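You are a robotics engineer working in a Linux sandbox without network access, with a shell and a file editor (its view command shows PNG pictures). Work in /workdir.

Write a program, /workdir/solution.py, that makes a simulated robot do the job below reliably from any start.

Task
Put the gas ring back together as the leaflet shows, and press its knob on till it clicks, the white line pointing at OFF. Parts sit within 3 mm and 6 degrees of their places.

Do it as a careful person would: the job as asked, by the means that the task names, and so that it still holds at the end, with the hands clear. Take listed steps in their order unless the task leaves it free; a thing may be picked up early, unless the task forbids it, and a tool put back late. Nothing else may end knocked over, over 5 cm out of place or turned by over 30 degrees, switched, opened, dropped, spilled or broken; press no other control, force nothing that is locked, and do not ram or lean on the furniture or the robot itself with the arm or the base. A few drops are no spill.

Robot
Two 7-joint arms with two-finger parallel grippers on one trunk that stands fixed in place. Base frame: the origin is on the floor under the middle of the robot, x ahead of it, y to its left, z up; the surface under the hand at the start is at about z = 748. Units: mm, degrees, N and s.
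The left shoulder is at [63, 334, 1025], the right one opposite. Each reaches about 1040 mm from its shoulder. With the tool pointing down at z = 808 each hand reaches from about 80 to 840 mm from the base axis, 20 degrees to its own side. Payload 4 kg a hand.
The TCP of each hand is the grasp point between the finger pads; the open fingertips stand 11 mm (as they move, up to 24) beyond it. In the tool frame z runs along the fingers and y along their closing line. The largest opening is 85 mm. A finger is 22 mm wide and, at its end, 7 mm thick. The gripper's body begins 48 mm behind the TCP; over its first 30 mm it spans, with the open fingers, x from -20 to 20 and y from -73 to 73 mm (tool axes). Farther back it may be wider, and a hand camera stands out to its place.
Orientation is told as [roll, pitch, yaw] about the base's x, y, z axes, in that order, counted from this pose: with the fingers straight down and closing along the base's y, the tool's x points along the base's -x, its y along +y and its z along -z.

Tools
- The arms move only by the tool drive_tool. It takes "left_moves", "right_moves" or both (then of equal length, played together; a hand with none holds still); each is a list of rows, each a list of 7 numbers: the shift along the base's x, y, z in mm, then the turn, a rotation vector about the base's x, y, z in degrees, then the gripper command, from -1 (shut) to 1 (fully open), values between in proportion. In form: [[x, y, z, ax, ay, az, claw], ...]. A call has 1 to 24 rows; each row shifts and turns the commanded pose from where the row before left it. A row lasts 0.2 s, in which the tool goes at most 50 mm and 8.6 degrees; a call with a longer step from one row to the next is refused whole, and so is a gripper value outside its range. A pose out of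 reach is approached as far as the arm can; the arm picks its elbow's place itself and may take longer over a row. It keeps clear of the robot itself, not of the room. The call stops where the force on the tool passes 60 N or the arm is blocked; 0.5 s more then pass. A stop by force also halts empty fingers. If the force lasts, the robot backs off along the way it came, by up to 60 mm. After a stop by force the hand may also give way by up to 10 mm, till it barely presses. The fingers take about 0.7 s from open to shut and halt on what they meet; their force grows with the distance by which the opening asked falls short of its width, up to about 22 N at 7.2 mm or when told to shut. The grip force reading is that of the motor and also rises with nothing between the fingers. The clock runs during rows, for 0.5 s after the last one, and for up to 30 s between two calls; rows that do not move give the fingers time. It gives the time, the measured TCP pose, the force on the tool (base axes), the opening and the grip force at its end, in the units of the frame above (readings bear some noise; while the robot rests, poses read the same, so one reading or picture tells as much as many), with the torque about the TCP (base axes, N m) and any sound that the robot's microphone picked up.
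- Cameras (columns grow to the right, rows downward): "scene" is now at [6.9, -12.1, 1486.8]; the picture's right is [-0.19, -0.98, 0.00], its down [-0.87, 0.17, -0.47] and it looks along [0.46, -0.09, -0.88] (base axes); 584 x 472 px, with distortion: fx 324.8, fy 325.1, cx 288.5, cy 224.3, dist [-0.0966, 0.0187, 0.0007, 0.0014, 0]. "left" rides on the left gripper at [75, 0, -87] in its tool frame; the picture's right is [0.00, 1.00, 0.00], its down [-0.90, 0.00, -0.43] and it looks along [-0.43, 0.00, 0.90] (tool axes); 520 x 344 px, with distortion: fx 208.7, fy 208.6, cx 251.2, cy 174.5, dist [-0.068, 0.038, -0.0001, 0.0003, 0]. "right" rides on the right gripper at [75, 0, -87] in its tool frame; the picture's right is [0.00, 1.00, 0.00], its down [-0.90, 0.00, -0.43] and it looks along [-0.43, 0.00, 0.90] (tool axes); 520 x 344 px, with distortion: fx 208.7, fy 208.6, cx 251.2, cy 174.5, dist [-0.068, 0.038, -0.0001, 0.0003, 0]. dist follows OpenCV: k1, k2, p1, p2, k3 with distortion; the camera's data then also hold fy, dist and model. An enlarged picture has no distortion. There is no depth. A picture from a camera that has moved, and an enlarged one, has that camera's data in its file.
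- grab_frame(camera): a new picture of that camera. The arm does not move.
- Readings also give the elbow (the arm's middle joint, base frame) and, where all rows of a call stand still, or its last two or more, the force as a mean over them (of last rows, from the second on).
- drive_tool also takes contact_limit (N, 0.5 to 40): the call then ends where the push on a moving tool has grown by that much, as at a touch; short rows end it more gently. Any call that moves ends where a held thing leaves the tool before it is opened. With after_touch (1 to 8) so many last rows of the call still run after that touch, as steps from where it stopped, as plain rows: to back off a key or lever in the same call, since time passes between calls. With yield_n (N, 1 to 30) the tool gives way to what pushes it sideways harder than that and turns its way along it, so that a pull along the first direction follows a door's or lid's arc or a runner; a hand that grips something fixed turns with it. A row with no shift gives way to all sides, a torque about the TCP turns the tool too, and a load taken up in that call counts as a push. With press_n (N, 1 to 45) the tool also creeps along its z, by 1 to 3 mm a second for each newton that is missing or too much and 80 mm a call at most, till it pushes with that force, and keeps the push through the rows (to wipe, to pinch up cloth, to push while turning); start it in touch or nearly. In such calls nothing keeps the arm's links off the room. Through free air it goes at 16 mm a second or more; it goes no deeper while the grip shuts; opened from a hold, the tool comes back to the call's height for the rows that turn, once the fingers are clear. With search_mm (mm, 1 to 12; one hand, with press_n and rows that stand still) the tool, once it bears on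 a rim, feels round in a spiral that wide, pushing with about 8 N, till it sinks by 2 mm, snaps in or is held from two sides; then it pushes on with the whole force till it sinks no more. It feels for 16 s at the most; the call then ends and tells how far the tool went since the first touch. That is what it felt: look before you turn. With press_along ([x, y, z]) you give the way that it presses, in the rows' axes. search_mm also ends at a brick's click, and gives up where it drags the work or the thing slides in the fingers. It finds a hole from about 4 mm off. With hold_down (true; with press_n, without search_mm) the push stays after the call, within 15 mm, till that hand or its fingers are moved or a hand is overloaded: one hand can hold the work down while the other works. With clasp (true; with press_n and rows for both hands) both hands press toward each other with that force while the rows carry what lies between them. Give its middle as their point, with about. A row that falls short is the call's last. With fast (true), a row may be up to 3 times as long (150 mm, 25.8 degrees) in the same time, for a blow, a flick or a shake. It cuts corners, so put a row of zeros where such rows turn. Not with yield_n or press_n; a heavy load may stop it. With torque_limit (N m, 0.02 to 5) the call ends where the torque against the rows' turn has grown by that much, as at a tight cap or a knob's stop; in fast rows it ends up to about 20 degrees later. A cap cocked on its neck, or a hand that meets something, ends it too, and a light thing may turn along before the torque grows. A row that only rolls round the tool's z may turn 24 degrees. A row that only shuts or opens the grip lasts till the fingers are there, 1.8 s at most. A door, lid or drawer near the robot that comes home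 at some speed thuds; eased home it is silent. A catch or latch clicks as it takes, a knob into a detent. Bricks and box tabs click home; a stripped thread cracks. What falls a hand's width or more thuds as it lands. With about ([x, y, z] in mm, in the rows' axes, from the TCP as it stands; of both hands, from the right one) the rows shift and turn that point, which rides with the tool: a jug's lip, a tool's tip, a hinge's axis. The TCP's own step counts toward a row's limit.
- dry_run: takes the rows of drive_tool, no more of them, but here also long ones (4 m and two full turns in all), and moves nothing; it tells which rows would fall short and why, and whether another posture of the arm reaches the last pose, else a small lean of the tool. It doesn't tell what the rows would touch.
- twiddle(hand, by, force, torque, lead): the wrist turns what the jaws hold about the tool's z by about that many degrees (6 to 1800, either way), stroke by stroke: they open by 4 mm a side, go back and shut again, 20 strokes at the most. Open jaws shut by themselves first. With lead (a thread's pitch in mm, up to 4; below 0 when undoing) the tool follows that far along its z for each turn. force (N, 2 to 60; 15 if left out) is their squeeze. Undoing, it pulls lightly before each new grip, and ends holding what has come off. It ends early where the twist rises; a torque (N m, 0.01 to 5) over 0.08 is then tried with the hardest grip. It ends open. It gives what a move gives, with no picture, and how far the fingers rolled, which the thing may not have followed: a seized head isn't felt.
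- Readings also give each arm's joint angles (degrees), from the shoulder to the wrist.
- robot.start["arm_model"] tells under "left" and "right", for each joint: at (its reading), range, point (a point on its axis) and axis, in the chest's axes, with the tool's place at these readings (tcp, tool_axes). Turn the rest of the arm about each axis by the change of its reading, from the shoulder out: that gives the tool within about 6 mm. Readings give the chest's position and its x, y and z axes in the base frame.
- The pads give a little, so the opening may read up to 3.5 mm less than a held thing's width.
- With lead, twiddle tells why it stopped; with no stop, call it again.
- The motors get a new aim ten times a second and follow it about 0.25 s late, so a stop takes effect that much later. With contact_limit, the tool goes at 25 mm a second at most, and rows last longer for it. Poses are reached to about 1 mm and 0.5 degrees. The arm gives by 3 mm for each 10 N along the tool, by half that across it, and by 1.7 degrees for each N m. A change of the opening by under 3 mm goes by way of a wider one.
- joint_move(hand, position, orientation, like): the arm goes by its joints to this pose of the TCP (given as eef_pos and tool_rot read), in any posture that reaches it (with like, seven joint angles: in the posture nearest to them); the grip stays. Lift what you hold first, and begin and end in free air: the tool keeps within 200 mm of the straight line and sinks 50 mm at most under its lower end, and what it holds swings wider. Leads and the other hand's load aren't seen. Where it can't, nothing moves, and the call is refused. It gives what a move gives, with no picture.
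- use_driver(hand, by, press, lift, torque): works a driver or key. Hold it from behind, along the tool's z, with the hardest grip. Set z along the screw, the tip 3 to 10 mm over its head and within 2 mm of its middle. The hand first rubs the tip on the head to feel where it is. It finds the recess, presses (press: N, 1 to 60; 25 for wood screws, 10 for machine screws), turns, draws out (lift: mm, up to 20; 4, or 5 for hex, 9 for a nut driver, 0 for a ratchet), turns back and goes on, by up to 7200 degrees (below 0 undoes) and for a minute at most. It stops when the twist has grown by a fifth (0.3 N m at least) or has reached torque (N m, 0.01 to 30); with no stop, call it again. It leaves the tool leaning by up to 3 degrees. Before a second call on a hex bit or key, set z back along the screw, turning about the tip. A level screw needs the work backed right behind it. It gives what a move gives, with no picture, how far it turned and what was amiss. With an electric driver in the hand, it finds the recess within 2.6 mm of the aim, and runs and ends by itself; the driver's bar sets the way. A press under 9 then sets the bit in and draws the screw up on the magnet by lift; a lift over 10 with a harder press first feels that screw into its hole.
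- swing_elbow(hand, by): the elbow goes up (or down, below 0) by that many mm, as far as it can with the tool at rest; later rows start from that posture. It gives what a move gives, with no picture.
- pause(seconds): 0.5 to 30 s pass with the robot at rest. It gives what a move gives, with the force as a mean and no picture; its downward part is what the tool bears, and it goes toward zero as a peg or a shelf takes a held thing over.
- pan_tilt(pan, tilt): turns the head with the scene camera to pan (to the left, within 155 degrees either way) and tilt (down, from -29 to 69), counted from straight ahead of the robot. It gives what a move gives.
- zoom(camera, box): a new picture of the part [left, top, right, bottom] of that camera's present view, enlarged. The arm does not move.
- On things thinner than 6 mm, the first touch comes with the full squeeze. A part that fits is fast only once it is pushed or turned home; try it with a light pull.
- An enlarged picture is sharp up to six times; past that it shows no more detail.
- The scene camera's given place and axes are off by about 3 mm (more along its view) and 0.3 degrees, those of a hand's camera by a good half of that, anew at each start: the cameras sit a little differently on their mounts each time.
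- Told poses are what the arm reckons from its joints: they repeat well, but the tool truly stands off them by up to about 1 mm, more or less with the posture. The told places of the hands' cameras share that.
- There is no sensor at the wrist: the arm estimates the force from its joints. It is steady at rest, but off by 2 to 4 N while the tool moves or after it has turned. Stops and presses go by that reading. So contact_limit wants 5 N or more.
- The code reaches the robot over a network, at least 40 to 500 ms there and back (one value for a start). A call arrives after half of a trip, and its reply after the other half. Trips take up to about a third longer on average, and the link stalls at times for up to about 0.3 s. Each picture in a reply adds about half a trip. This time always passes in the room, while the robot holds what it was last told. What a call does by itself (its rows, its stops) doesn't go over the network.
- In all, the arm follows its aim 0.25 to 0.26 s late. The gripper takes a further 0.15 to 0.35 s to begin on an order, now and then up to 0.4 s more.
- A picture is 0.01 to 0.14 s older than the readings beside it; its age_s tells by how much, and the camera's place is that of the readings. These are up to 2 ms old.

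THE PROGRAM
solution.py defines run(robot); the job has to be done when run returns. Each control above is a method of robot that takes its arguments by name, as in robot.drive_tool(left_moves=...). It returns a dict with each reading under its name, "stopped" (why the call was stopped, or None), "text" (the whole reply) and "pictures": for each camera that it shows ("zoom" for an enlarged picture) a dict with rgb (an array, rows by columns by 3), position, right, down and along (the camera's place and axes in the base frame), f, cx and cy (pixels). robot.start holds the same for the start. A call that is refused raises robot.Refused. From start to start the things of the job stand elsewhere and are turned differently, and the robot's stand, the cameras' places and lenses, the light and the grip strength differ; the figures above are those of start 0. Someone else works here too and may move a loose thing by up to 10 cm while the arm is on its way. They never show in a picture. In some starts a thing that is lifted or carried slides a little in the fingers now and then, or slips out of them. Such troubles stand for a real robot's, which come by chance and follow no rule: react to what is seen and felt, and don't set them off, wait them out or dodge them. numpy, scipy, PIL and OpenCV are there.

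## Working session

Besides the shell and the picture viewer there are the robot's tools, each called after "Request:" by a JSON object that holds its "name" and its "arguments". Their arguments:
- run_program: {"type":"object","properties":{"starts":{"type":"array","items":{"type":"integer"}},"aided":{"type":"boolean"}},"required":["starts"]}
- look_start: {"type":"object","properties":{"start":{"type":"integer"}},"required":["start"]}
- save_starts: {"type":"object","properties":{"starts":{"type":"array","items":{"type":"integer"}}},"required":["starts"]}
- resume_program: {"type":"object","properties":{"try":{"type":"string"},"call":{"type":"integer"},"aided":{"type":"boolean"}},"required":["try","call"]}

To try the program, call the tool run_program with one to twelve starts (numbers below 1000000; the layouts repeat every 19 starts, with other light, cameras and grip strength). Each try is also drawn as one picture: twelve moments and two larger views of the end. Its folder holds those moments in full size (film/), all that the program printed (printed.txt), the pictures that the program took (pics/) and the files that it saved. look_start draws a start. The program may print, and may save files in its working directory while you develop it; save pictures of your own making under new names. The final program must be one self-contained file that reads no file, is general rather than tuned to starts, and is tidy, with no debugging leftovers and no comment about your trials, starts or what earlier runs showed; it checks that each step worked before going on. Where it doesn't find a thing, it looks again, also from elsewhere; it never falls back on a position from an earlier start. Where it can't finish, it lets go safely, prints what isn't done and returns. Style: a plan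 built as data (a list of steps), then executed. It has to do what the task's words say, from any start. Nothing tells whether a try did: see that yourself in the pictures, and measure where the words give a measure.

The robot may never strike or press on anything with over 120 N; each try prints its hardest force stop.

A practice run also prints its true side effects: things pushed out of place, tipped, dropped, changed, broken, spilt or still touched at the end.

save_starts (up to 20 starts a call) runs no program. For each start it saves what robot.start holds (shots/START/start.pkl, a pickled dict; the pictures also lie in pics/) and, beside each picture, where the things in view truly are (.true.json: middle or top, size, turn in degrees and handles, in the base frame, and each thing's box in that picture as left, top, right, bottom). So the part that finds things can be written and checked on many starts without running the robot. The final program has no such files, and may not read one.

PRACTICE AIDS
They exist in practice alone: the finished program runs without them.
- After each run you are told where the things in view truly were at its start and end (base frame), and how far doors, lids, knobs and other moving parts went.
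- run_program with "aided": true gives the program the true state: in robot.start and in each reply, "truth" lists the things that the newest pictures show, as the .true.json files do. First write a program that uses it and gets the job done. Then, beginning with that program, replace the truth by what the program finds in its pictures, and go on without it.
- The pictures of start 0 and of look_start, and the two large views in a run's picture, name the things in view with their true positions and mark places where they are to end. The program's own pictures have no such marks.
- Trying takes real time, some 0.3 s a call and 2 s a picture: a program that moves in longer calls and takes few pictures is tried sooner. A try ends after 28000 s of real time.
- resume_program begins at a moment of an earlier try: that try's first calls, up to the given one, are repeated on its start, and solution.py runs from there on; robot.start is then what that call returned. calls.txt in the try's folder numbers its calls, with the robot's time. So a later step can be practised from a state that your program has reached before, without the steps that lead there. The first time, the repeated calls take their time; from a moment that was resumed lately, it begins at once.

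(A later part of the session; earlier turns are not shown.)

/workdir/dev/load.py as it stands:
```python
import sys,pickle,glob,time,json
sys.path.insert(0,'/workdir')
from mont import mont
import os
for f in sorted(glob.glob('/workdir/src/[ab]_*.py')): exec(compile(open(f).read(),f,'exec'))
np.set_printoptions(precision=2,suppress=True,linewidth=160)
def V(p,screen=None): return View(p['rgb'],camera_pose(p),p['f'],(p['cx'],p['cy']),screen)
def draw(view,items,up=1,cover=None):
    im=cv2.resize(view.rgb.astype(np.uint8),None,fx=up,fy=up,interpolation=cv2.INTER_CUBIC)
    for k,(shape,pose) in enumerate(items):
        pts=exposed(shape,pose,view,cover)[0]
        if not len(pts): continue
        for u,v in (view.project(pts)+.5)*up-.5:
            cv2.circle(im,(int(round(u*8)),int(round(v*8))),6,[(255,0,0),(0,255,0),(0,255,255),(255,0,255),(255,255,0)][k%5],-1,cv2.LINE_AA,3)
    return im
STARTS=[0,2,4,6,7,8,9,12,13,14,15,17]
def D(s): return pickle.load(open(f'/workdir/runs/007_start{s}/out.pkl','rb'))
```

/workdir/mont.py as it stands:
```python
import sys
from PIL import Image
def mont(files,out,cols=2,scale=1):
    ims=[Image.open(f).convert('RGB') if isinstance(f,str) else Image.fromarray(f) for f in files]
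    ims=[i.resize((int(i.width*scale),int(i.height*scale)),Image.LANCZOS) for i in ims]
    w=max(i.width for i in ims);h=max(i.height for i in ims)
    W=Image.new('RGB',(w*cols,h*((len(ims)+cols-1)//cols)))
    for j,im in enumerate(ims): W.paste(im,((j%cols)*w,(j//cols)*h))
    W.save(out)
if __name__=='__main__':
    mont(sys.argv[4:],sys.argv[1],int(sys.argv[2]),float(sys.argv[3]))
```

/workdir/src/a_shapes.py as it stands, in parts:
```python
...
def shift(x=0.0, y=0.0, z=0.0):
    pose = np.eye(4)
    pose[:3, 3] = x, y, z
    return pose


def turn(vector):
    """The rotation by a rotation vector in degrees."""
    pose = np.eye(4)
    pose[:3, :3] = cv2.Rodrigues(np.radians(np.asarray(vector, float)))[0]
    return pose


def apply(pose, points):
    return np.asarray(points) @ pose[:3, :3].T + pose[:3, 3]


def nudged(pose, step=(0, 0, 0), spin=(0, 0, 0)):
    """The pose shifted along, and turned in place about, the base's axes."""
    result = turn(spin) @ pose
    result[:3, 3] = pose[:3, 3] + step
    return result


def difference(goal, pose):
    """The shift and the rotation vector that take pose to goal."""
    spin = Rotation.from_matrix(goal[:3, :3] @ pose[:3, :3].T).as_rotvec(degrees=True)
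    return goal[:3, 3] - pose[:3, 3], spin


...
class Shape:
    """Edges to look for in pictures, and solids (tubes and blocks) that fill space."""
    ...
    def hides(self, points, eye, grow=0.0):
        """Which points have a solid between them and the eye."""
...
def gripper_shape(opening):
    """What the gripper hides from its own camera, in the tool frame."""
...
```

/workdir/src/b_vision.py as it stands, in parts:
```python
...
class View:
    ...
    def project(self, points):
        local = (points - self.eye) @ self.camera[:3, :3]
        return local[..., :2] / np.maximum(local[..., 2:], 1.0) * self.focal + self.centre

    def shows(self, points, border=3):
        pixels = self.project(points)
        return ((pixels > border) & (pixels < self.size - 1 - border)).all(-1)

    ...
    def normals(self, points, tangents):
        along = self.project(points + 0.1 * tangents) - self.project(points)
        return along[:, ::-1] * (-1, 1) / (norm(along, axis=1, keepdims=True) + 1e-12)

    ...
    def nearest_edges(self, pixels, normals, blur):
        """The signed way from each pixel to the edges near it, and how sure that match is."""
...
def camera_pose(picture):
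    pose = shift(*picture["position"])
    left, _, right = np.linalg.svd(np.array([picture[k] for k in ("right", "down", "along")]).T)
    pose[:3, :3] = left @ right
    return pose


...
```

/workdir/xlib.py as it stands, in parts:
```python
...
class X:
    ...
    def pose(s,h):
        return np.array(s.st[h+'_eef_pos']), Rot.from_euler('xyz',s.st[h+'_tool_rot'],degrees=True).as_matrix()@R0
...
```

View /workdir/pics/a.png

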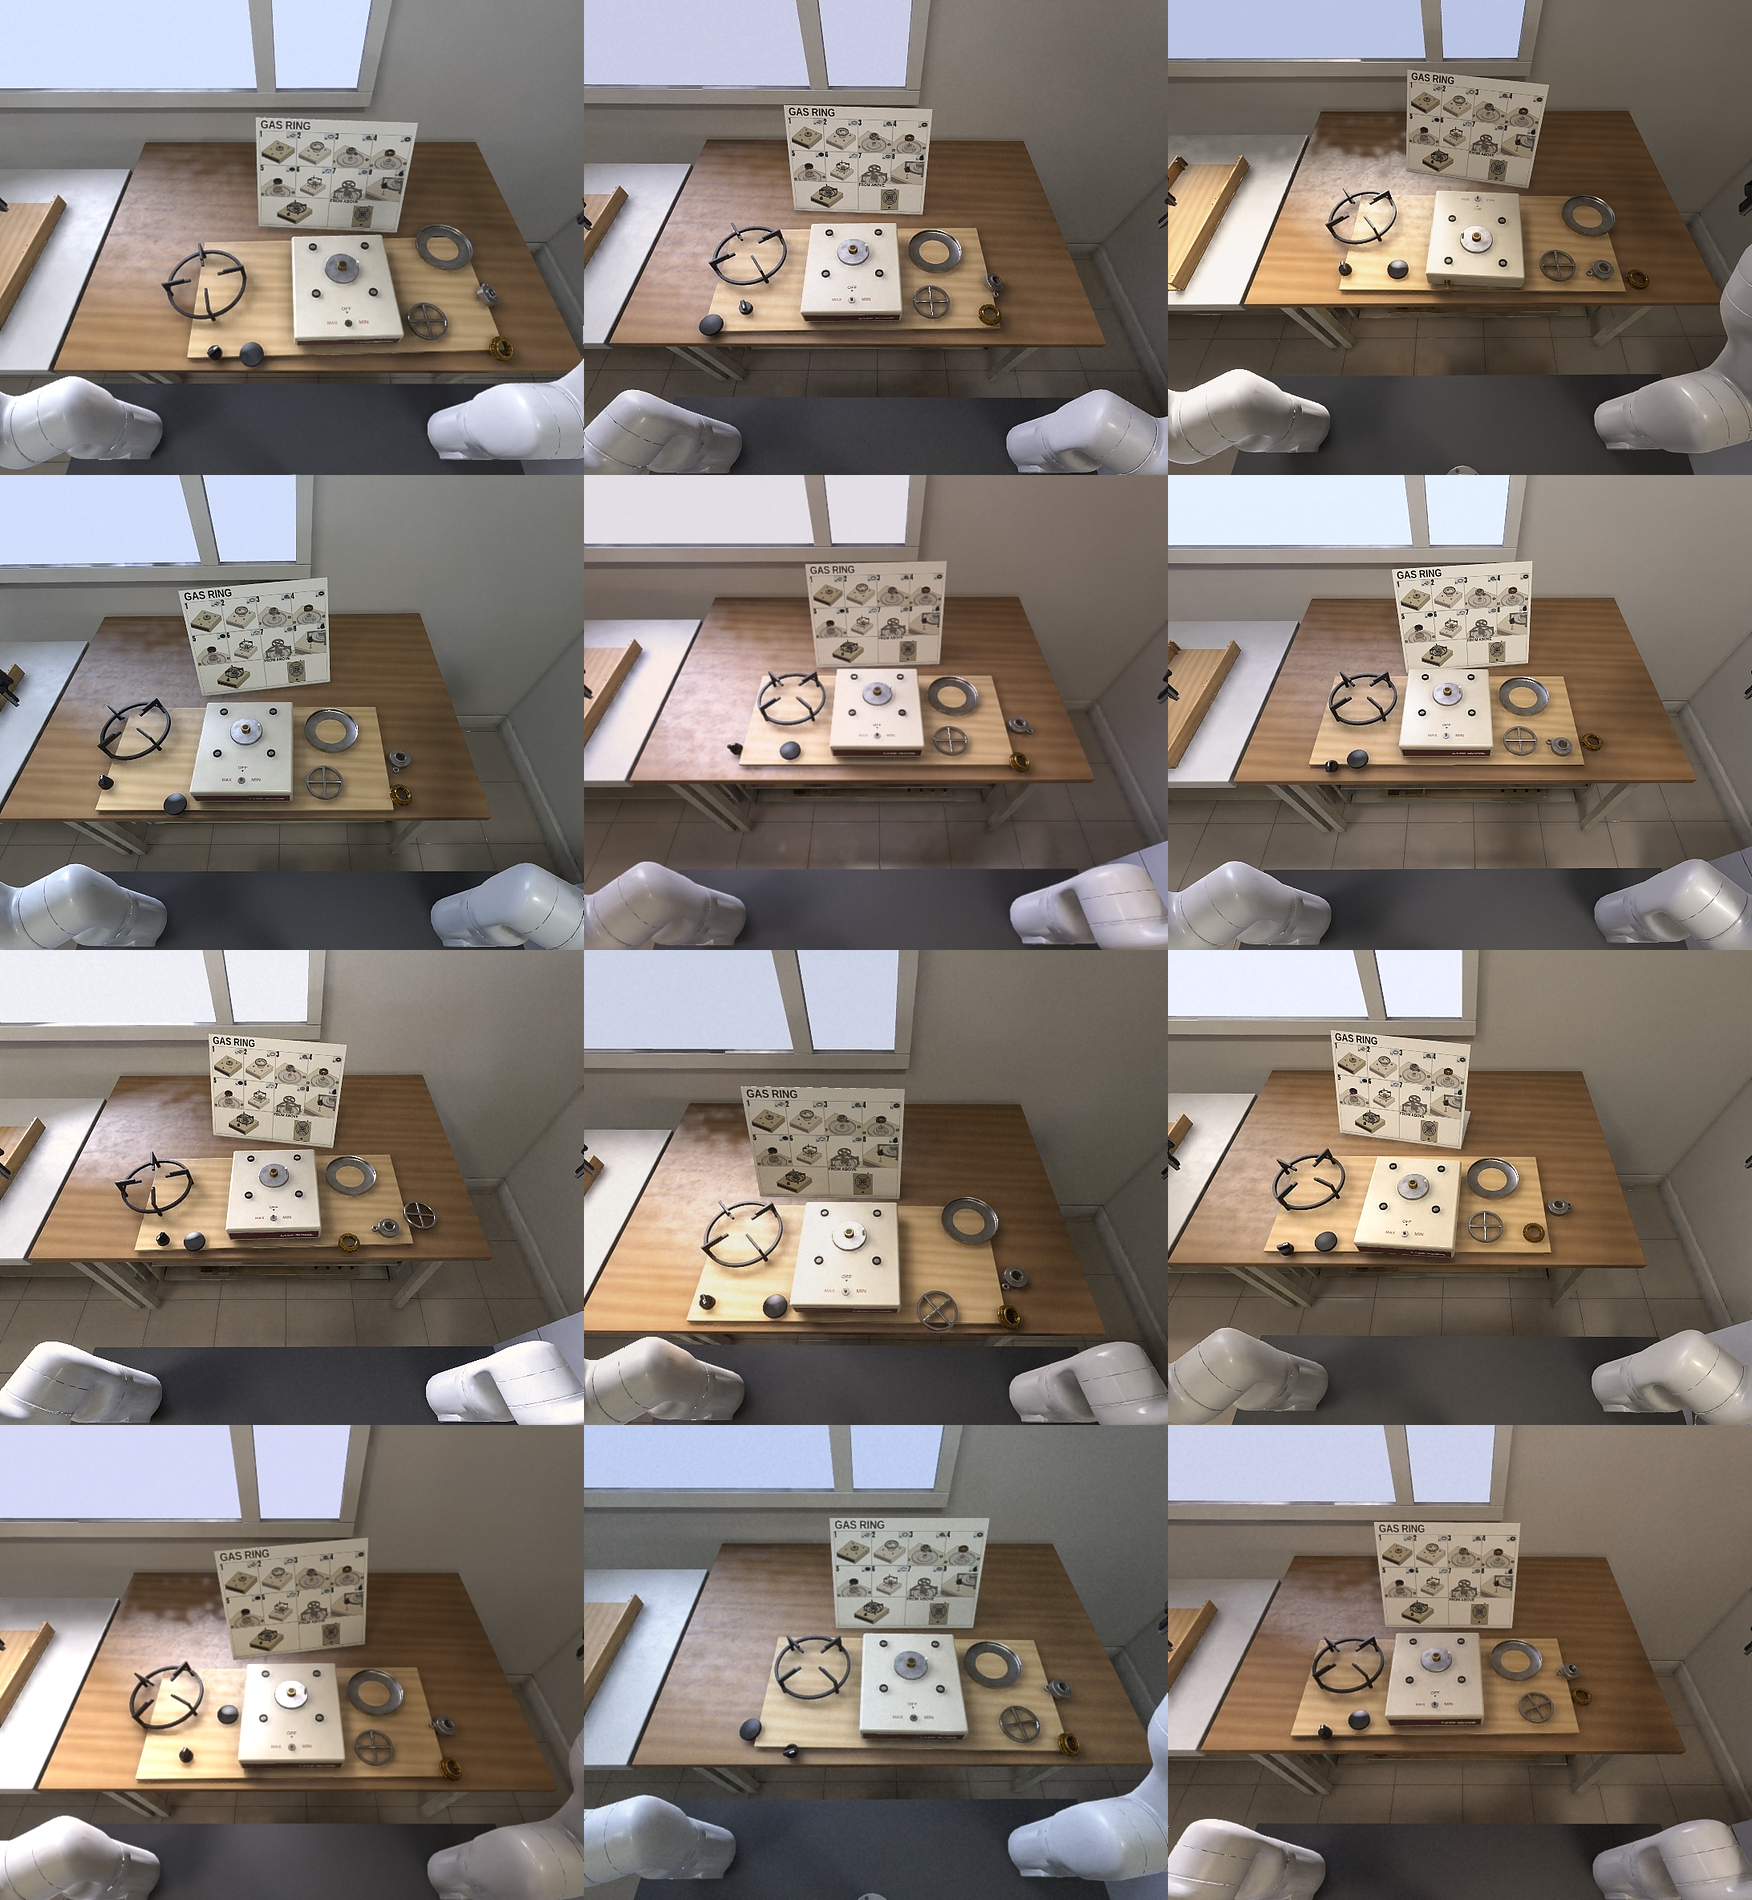

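View /workdir/pics/b.png

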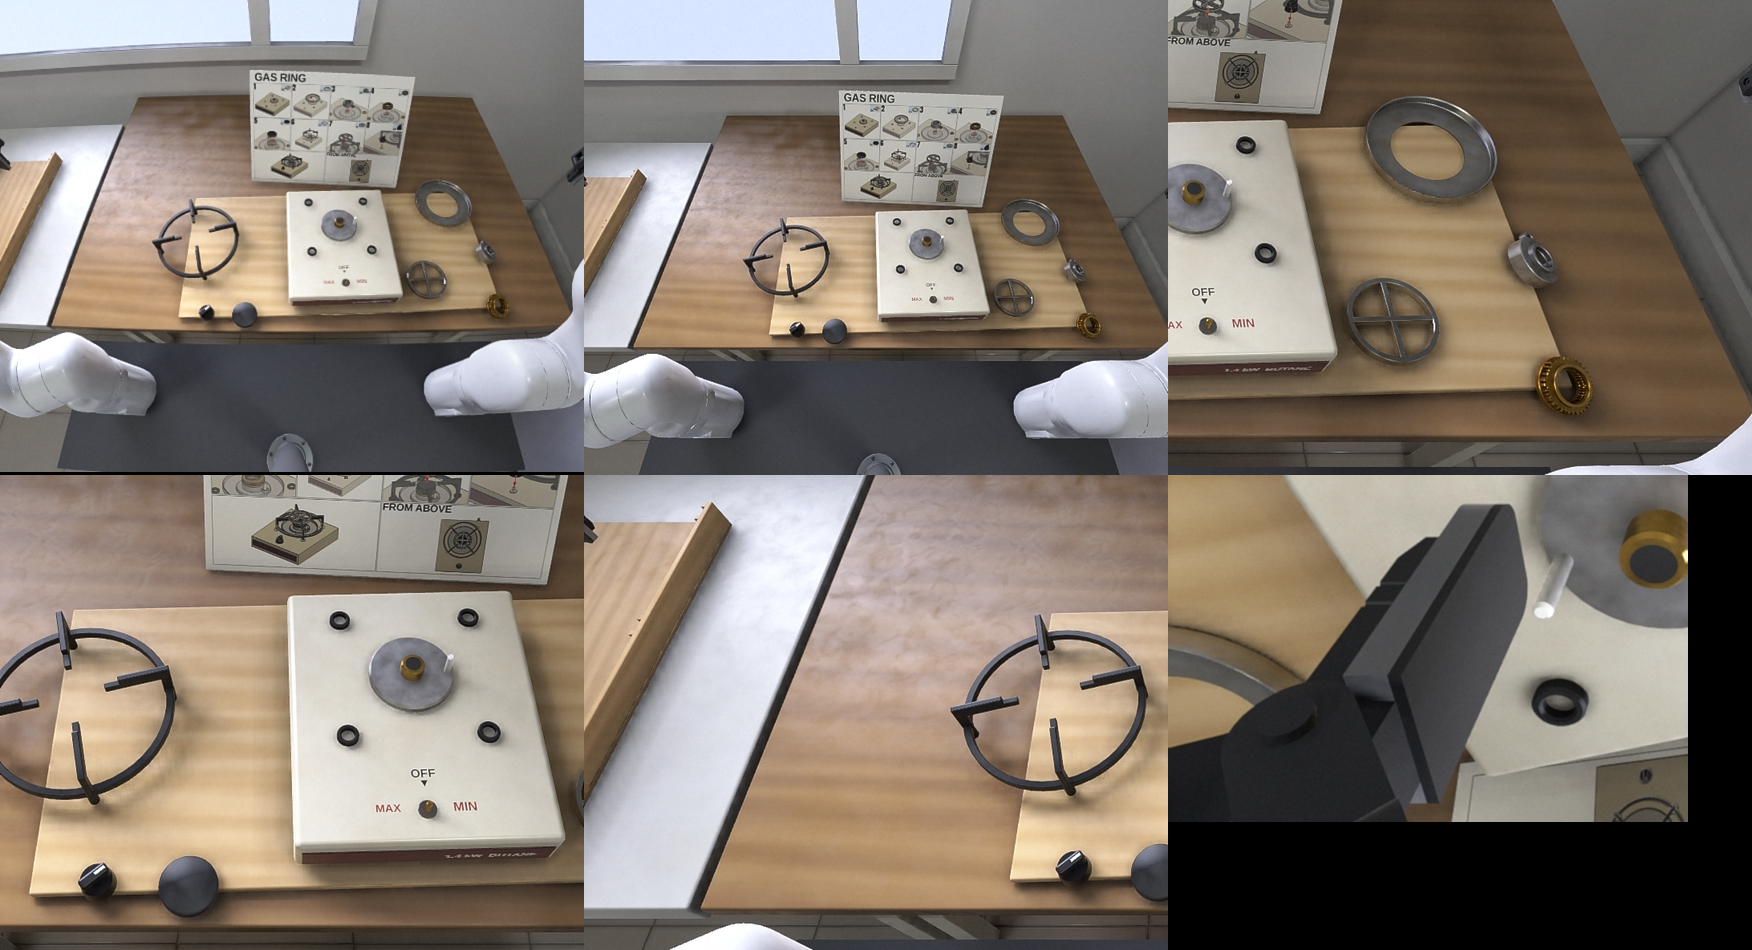

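```bash
cd /workdir; cat > dev/t2.py <<'EOF'
exec(open('/workdir/dev/load.py').read())
for r in ('004','005','006'):
    L=pickle.load(open(f'runs/{r}_start1/log.pkl','rb'))
    print(r,[(i,z['tag'],z['cam'][0]) for i,z in enumerate(L)])
    print(L[0]['st'].keys())
for t in json.load(open('shots/1/pics/000_scene.true.json')): print(t)
EOF
python dev/t2.py; cat dev/meas.py | head -60
```

```text
004 [(0, 'head', 'r'), (1, 'head', 'r'), (2, 'head', 'r'), (3, 'head', 'r'), (4, 'crown', 'r'), (5, 'crown', 'r'), (6, 'crown', 'r'), (7, 'trivet', 'r'), (8, 'trivet', 'r'), (9, 'trivet', 'r'), (10, 'dish', 'r'), (11, 'dish', 'r'), (12, 'dish', 'r'), (13, 'cap', 'l'), (14, 'cap', 'l'), (15, 'cap', 'l'), (16, 'knob', 'l'), (17, 'knob', 'l'), (18, 'knob', 'l'), (19, 'knob', 'l'), (20, 'support', 'l'), (21, 'support', 'l'), (22, 'support', 'l'), (23, 'support', 'l'), (24, 'hub', 'l'), (25, 'hub', 'l'), (26, 'hub', 'l'), (27, 'shaft', 'l'), (28, 'shaft', 'l'), (29, 'shaft', 'l'), (30, 'body', 'l'), (31, 'body', 'l'), (32, 'body', 'l')]
dict_keys(['stopped', 't', 'left_eef_pos', 'left_tool_rot', 'left_wrist_force', 'left_torque', 'left_grip_width', 'left_grip_force', 'left_joint angles', 'left_elbow', 'right_eef_pos', 'right_tool_rot', 'right_wrist_force', 'right_torque', 'right_grip_width', 'right_grip_force', 'right_joint angles', 'right_elbow', "right joints allow a turn about the tool's z of", 'chest position', 'chest axes', 'head pan, tilt', 'truth'])
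005 [(0, 'burner head pre', 'r'), (1, 'burner head at', 'r'), (2, 'burner head held', 'r'), (3, 'burner head held2', 'r'), (4, 'burner head side', 'l'), (5, 'burner head under', 'l'), (6, 'burner head held3', 'r'), (7, 'flame crown pre', 'r'), (8, 'flame crown at', 'r'), (9, 'flame crown held', 'r'), (10, 'flame crown held2', 'r'), (11, 'flame crown side', 'l'), (12, 'flame crown under', 'l'), (13, 'flame crown held3', 'r'), (14, 'coffee pot trivet pre', 'r'), (15, 'coffee pot trivet at', 'r'), (16, 'coffee pot trivet held', 'r'), (17, 'coffee pot trivet held2', 'r'), (18, 'coffee pot trivet side', 'l'), (19, 'coffee pot trivet under', 'l'), (20, 'coffee pot trivet held3', 'r'), (21, 'drip dish pre', 'r'), (22, 'drip dish at', 'r'), (23, 'drip dish held', 'r'), (24, 'drip dish held2', 'r'), (25, 'drip dish side', 'l'), (26, 'drip dish under', 'l'), (27, 'drip dish held3', 'r'), (28, 'burner cap pre', 'l'), (29, 'burner cap at', 'l'), (30, 'burner cap held', 'l'), (31, 'burner cap held2', 'l'), (32, 'burner cap side', 'r'), (33, 'burner cap under', 'r'), (34, 'burner cap held3', 'l'), (35, 'gas knob pre', 'l'), (36, 'gas knob at', 'l'), (37, 'gas knob held', 'l'), (38, 'gas knob held2', 'l'), (39, 'gas knob side', 'r'), (40, 'gas knob under', 'r'), (41, 'gas knob held3', 'l'), (42, 'pan support pre', 'l'), (43, 'pan support at', 'l'), (44, 'pan support held', 'l'), (45, 'pan support held2', 'l'), (46, 'pan support side', 'r'), (47, 'pan support under', 'r'), (48, 'pan support held3', 'l')]
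dict_keys(['stopped', 't', 'left_eef_pos', 'left_tool_rot', 'left_wrist_force', 'left_torque', 'left_grip_width', 'left_grip_force', 'left_joint angles', 'left_elbow', 'right_eef_pos', 'right_tool_rot', 'right_wrist_force', 'right_torque', 'right_grip_width', 'right_grip_force', 'right_joint angles', 'right_elbow', "right joints allow a turn about the tool's z of", 'chest position', 'chest axes', 'head pan, tilt', 'truth'])
006 [(0, 't', 'l'), (1, 't', 'l'), (2, 't', 'l'), (3, 't', 'l'), (4, 't', 'l'), (5, 't', 'l'), (6, 't', 'l'), (7, 't', 'l'), (8, 't', 'l'), (9, 't', 'l'), (10, 't', 'l'), (11, 't', 'l'), (12, 't', 'l'), (13, 't', 'l'), (14, 't', 'l'), (15, 't', 'l'), (16, 't', 'l'), (17, 't', 'l'), (18, 't', 'l'), (19, 't', 'l'), (20, 't', 'l'), (21, 'pan support pre', 'l'), (22, 'pan support at', 'l'), (23, 'pan support held', 'l'), (24, 'pan support held2', 'l'), (25, 'pan support side', 'r'), (26, 'pan support under', 'r'), (27, 'pan support held3', 'l'), (28, 'burner cap pre', 'l'), (29, 'burner cap at', 'l'), (30, 'burner cap held', 'l'), (31, 'burner cap held2', 'l'), (32, 'burner cap side', 'r'), (33, 'burner cap under', 'r'), (34, 'burner cap held3', 'l'), (35, 'hand side', 'r'), (36, 'hand side', 'r'), (37, 'hand side', 'r'), (38, 'hand side', 'r')]
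dict_keys(['stopped', 't', 'left_eef_pos', 'left_tool_rot', 'left_wrist_force', 'left_torque', 'left_grip_width', 'left_grip_force', 'left_joint angles', 'left_elbow', 'right_eef_pos', 'right_tool_rot', 'right_wrist_force', 'right_torque', 'right_grip_width', 'right_grip_force', 'right_joint angles', 'right_elbow', "left joints allow a turn about the tool's z of", 'chest position', 'chest axes', 'head pan, tilt', 'truth'])
time_s
things
"""offline: parametric edge models + bundle fit to measure dimensions"""
import numpy as np, cv2, pickle, sys
from scipy.spatial.transform import Rotation as Rot
from scipy.optimize import least_squares
sys.path.insert(0,'/workdir')
from mont import mont
def rz(d): return Rot.from_euler('z',d,degrees=True).as_matrix()
class M:
    def __init__(s): s.P=[];s.T=[];s.tubes=[];s.boxes=[];s.sil=[]
    def circ(s,r,z,x=0,y=0,n=60):
        a=np.arange(n)*2*np.pi/n
        s.P.append(np.c_[x+r*np.cos(a),y+r*np.sin(a),z+0*a]); s.T.append(np.c_[-np.sin(a),np.cos(a),0*a])
    def seg(s,a,b,n=8,R=np.eye(3)):
        a=R@np.array(a,float);b=R@np.array(b,float);t=(np.arange(n)+.5)/n
        s.P.append(a+t[:,None]*(b-a)); s.T.append(np.tile((b-a)/np.linalg.norm(b-a),(n,1)))
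    def tube(s,r0,r1,z0,z1,x=0,y=0,e=.5): s.tubes.append((x,y,r0+e if r0 else -1,r1-e,z0+e,z1-e))
    def box(s,lo,hi,yaw=0,e=.4): s.boxes.append((np.array(lo)+e,np.array(hi)-e,rz(yaw)))
    def side(s,r,z0,z1,x=0,y=0,n=6,r1=None): s.sil.append((x,y,r,z0,z1,n,r if r1 is None else r1))
    def pts(s,C):
        P=list(s.P);T=list(s.T)
        for x,y,r,z0,z1,n,r1 in s.sil:
            d=C[:2]-[x,y];D=np.linalg.norm(d);a0=np.arctan2(d[1],d[0]);k=(r1-r)/(z1-z0)
            b=np.arccos(np.clip((r+k*(C[2]-z0))/D,-1,1))
            t=(np.arange(n)+.5)/n
            for a in(a0+b,a0-b):
                rr=r+t*(r1-r); P.append(np.c_[x+rr*np.cos(a),y+rr*np.sin(a),z0+t*(z1-z0)]);T.append(np.tile([k*np.cos(a),k*np.sin(a),1],(n,1)))
        return np.vstack(P),np.vstack(T)
    def vis(s,P,C):
        D=C-P;ok=np.ones(len(P),bool);D=np.where(abs(D)<1e-9,1e-9,D)
        for x,y,r0,r1,z0,z1 in s.tubes:
            ta=(z0-P[:,2])/D[:,2];tb=(z1-P[:,2])/D[:,2];t0=np.maximum(np.minimum(ta,tb),0);t1=np.minimum(np.maximum(ta,tb),1)
            q=P[:,:2]-[x,y];d=D[:,:2];tm=np.clip(-(q*d).sum(1)/(d*d).sum(1),t0,t1);r=lambda t:np.linalg.norm(q+t[:,None]*d,axis=1)
            ok&=~((t0<t1)&(r(tm)<r1)&(np.maximum(r(t0),r(t1))>r0))
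        for lo,hi,R in s.boxes:
            p=P@R;d=D@R;d=np.where(abs(d)<1e-9,1e-9,d);a=(lo-p)/d;b=(hi-p)/d
            ok&=~(np.maximum(np.minimum(a,b).max(1),0)<np.minimum(np.maximum(a,b).min(1),1))
        return ok
def cam(z,dx=np.zeros(6)):
    Mx=np.array([z['right'],z['down'],z['along']]);u,_,v=np.linalg.svd(Mx);Mx=u@v
    return z['position']+dx[:3]@Mx, Rot.from_rotvec(np.radians(dx[3:])).as_matrix()@Mx
def proj(z,C,Mx,P):
    q=(P-C)@Mx.T; return q[:,:2]/q[:,2:]*z['f']+[z['cx'],z['cy']]
def poseR(p): return Rot.from_euler('xyz',p[3:6],degrees=True).as_matrix()
def feat(z):
    if 'L' not in z: z['L']=cv2.GaussianBlur(z['rgb'].astype(np.float32),(0,0),0.7)
    return z['L']
def match(z,uv,n,sig):
    K=int(3*sig+3);d=np.arange(-K,K+.1,.5);t=np.c_[-n[:,1],n[:,0]];S=0
    for o in(-1.5,0,1.5):
        g=(uv[:,None]+d[None,:,None]*n[:,None]+o*t[:,None]).astype(np.float32)
        S=S+cv2.remap(feat(z),g[...,0],g[...,1],cv2.INTER_LINEAR,borderMode=cv2.BORDER_REPLICATE)/3
    E=np.linalg.norm(S[:,2:]-S[:,:-2],axis=2);d=d[2:-2];lum=S[:,2:-2].mean(2)+25
    a,b,c=E[:,:-2],E[:,1:-1],E[:,2:];pk=(b>a)&(b>=c);dd=d+.25*(a-c)/np.minimum(a-2*b+c,-1e-9)*pk
    b=b/lum;w=pk*b**2/(b**2+.08**2)*np.exp(-dd**2/2/sig**2);W=w.sum(1)
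    return (w*dd).sum(1)/(W+1e-9),W/(W+.3)
def fit(views,build,dims,free,poses,pidx,sigs=(6,4,3,2,1.5,1.2,1,1),camsd=1.5,viewsd=.5,tilt=.01,mask=None):
    names=list(free);nv=len(views);npz=len(poses)
    x0=np.r_[[dims[k] for k in names],np.ravel(poses),np.zeros(6),np.zeros(6*nv)];x=x0.copy();k=len(names)
    def un(x): return {**dims,**dict(zip(names,x[:k]))},x[k:k+6*npz].reshape(-1,6),x[k+6*npz:k+6*npz+6],x[k+6*npz+6:].reshape(-1,6)
    def geo(x,full=False):
```

```bash
cd /workdir; cat >> dev/load.py <<'EOF'
import inspect
NAMES={'body':'gas ring body','dish':'drip dish','head':'burner head','crown':'flame crown','cap':'burner cap','support':'pan support','trivet':'coffee pot trivet','knob':'gas knob'}
HEIGHT=dict(dish=13.5,head=22,crown=17,cap=11,support=62,trivet=12,knob=28)
def true_pose(name,truth):
    t=[t for t in truth if t['name']==NAMES[name]][0]; c=np.array(t['centre'],float)
    if name=='body': return shift(c[0],c[1],820)@turn(Z*(t['yaw']+90))@shift(27)
    T=shift(*c)@turn(Z*(t['yaw']+{'support':45,'knob':90}.get(name,0)))@shift(-8.5 if name=='head' else 0,0,-HEIGHT[name]/2)
    return T
def LOG(r): return pickle.load(open(f'/workdir/runs/{r}_start1/log.pkl','rb'))
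def allpts(shape,pose,eye):
    eye=apply(inv(pose),eye); e=shape.edges; rods=e[e[:,9]>0]; t,r=rods[:,3:6],rods[:,9:10]
    s=eye-rods[:,:3]; s-=t*(s*t).sum(1,keepdims=True); d=np.maximum(norm(s,axis=1,keepdims=True),r+1e-6)
    rows=[e[e[:,9]==0]]; ok=[np.ones(len(rows[0]),bool)]
    for side in(-1,1):
        n=(s*r+side*np.cross(t,s)*np.sqrt(d**2-r**2))/d**2; g=rods.copy(); g[:,:3]+=r*n; rows.append(g); ok.append((n*rods[:,6:9]).sum(1)>=.7*norm(rods[:,6:9],axis=1))
    rows=np.vstack(rows); ok=np.concatenate(ok)&~shape.hides(rows[:,:3],eye)
    return apply(pose,rows[:,:3]),rows[:,3:6]@pose[:3,:3].T,rows[:,10],ok
def tune(build,free,views,poses,blurs=(2.5,1.5,1.2,1,1,1),sd=(.7,.3),dims=None):
    """each view has its own pose, tied to the given one by sd"""
    fn=getattr(build,'__wrapped__',build)
    dims={**{k:p.default for k,p in inspect.signature(fn).parameters.items()},**(dims or {})}; d0=dict(dims); poses=list(poses); p0=list(poses); k=len(free); n=len(views)
    for b in blurs:
      for it in range(3):
        sh=fn(**dims); alts=[fn(**{**dims,f:dims[f]+.01}) for f in free]
        A=np.zeros((k+6*n,)*2); g=np.zeros(k+6*n)
        for j,f in enumerate(free): A[j,j]=1/2**2; g[j]=(d0[f]-dims[f])/2**2
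        for i,(v,T) in enumerate(zip(views,poses)):
            P,t,w,ok=allpts(sh,T,v.eye); ok&=v.shows(P)&~v.screen.hides(P,v.eye,1.5)
            px=v.project(P[ok]); N=v.normals(P[ok],t[ok]); ways,sure=v.nearest_edges(px,N,b)
            J=np.zeros((ok.sum(),k+6*n))
            for j,a in enumerate(alts): J[:,j]=((v.project(allpts(a,T,v.eye)[0][ok])-px)*N).sum(1)/.01
            for j in range(6):
                e=np.zeros(6);e[j]=.01; J[:,k+6*i+j]=((v.project(apply(nudged(T,e[:3],e[3:])@inv(T),P[ok]))-px)*N).sum(1)/.01
            W=w[ok]*sure/(sure+.2)/(2*b)**2; A+=J.T@(J*W[:,None]); g+=J.T@(W*ways)
            s=1/np.repeat(sd,3)**2; ix=k+6*i+np.arange(6); A[ix,ix]+=s; g[ix]+=s*np.concatenate(difference(p0[i],T))
        x=np.linalg.solve(A,g)
        for j,f in enumerate(free): dims[f]+=x[j]
        poses=[nudged(T,x[k+6*i:k+6*i+3],x[k+6*i+3:k+6*i+6]) for i,T in enumerate(poses)]
    C=np.sqrt(np.diag(inv(A)))
    print({f:(round(d0[f],2),round(dims[f],2),round(C[j],2)) for j,f in enumerate(free)})
    return fn(**dims),poses
EOF
cat > dev/t3.py <<'EOF'
exec(open('/workdir/dev/load.py').read())
L=LOG('004'); print({k:v for k,v in L[0]['st'].items() if 'allow' in k})
truth=json.load(open('shots/1/pics/000_scene.true.json'))['things']
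ims=[]
for name,idx in dict(head=[0,1,2,3],crown=[4,5,6],trivet=[7,8,9],dish=[10,11,12],cap=[13,14,15],knob=[16,17,18,19],support=[20,21,22,23],body=list(range(24,33))).items():
    tr=[t for t in L[idx[1]]['st']['truth']]
    try: T=true_pose(name,tr)
    except IndexError: T=true_pose(name,truth)
    build=globals()[name+'_shape']; sh=build(); views=[V(L[i],Shape((gripper_shape(85),camera_pose(L[i])@inv(MOUNT)))) if 0 else V(L[i]) for i in idx]
    poses=[]
    for v in views:
        t0=time.time(); s=fit(sh,T,[v],reach=2.0,slack=(5,5,1.5,2,2,5)); poses.append(s.pose)
        print(name,*difference(s.pose,T),round(s.match,2),round(s.seen,2),round(time.time()-t0,3))
    ims+=[draw(v,[(sh,p)],1.5) for v,p in zip(views,poses)]
mont(ims[:12],'pics/a.png',3,.85);mont(ims[12:24],'pics/b.png',3,.85);mont(ims[24:],'pics/c.png',3,.85)
EOF
python dev/t3.py
```

```text
{"right joints allow a turn about the tool's z of": [60.0, -360.0]}
head [-0.56 -1.22 -0.44] [ 2.08  0.9  -5.45] 0.06 0.87 0.04
head [ 0.12 -2.32  3.6 ] [-0.35 -0.15  0.61] 0.62 0.82 0.036
head [ 2.46 -1.28  3.04] [ 0.01 -0.32  0.42] 0.69 1.0 0.045
head [3.07 0.51 2.93] [-0.09  0.21 -0.06] 0.62 0.98 0.045
crown [2.66 1.08 2.15] [-1.4  -0.93  0.  ] 0.5 1.0 0.036
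crown [ 2.39 -0.65  4.78] [ 0.39 -0.46  0.  ] 0.69 1.0 0.034
crown [ 1.59 -2.2   5.2 ] [-3.77  1.58 -0.04] 0.64 1.0 0.035
trivet [ 1.5  -1.11  1.33] [-0.3  -0.22 -0.05] 0.62 1.0 0.039
trivet [ 2.5  -0.4   2.12] [ 0.07 -0.31 -0.05] 0.72 1.0 0.039
trivet [2.63 1.23 1.83] [0.55 0.21 0.31] 0.68 1.0 0.043
dish [2.57 0.84 0.89] [-0.24 -0.05  0.  ] 0.61 1.0 0.029
dish [ 2.23 -0.52  0.97] [-0.11  0.02 -0.  ] 0.59 1.0 0.029
dish [ 1.25 -1.88  0.58] [-0.56  0.73 -0.  ] 0.74 1.0 0.032
cap [-1.01 -0.32 -0.21] [ 0.14 -0.2   0.  ] 0.97 1.0 0.027
cap [-1.82  0.26 -1.3 ] [-0.05 -0.17 -0.03] 0.82 1.0 0.027
cap [-2.71  1.02 -0.8 ] [-0.27  0.02 -0.06] 0.86 1.0 0.029
knob [-2.46  0.53 -0.34] [0.29 1.15 0.32] 0.78 1.0 0.034
knob [-0.86 -1.35  0.03] [-0.77  1.1   0.79] 0.73 1.0 0.037
knob [-2.02 -0.7  -0.48] [0.19 1.71 0.59] 0.73 1.0 0.043
knob [-0.51 -1.35 -0.5 ] [-0.55  0.52 -1.98] 0.76 1.0 0.04
support [ 0.03 -1.35 -0.65] [ 0.26 -0.42 -0.06] 0.59 1.0 0.037
support [-2.54 -1.28 -0.01] [-0.22 -0.17 -0.13] 0.63 1.0 0.036
support [-1.16 -1.55  2.03] [-0.25  0.19  0.01] 0.66 1.0 0.036
support [-2.92 -0.54  0.73] [-0.54 -0.12 -0.05] 0.7 1.0 0.037
body [-1.23 -1.21  2.19] [-1.03 -0.1   0.15] 0.5 0.53 0.039
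body [-1.49 -0.81  0.09] [-0.16 -0.54 -0.08] 0.61 0.56 0.039
body [ 0.81 -0.93  0.26] [ 0.04 -0.48 -0.04] 0.57 0.56 0.038
body [0.15 0.04 0.81] [-0.18  0.06  0.79] 0.81 0.16 0.04
body [-0.35 -1.67  0.39] [ 0.    0.1  -0.14] 0.75 0.17 0.04
body [-1.88 -1.35  1.15] [-0.26 -0.12 -0.07] 0.76 0.16 0.039
body [-0.85 -2.05  0.68] [-0.21 -0.24 -0.08] 0.7 1.0 0.028
body [-1.46 -1.94  0.27] [-0.13 -0.06 -0.11] 0.71 1.0 0.03
body [ 1.25 -1.95  0.85] [-0.25 -0.08 -0.1 ] 0.72 1.0 0.03
```

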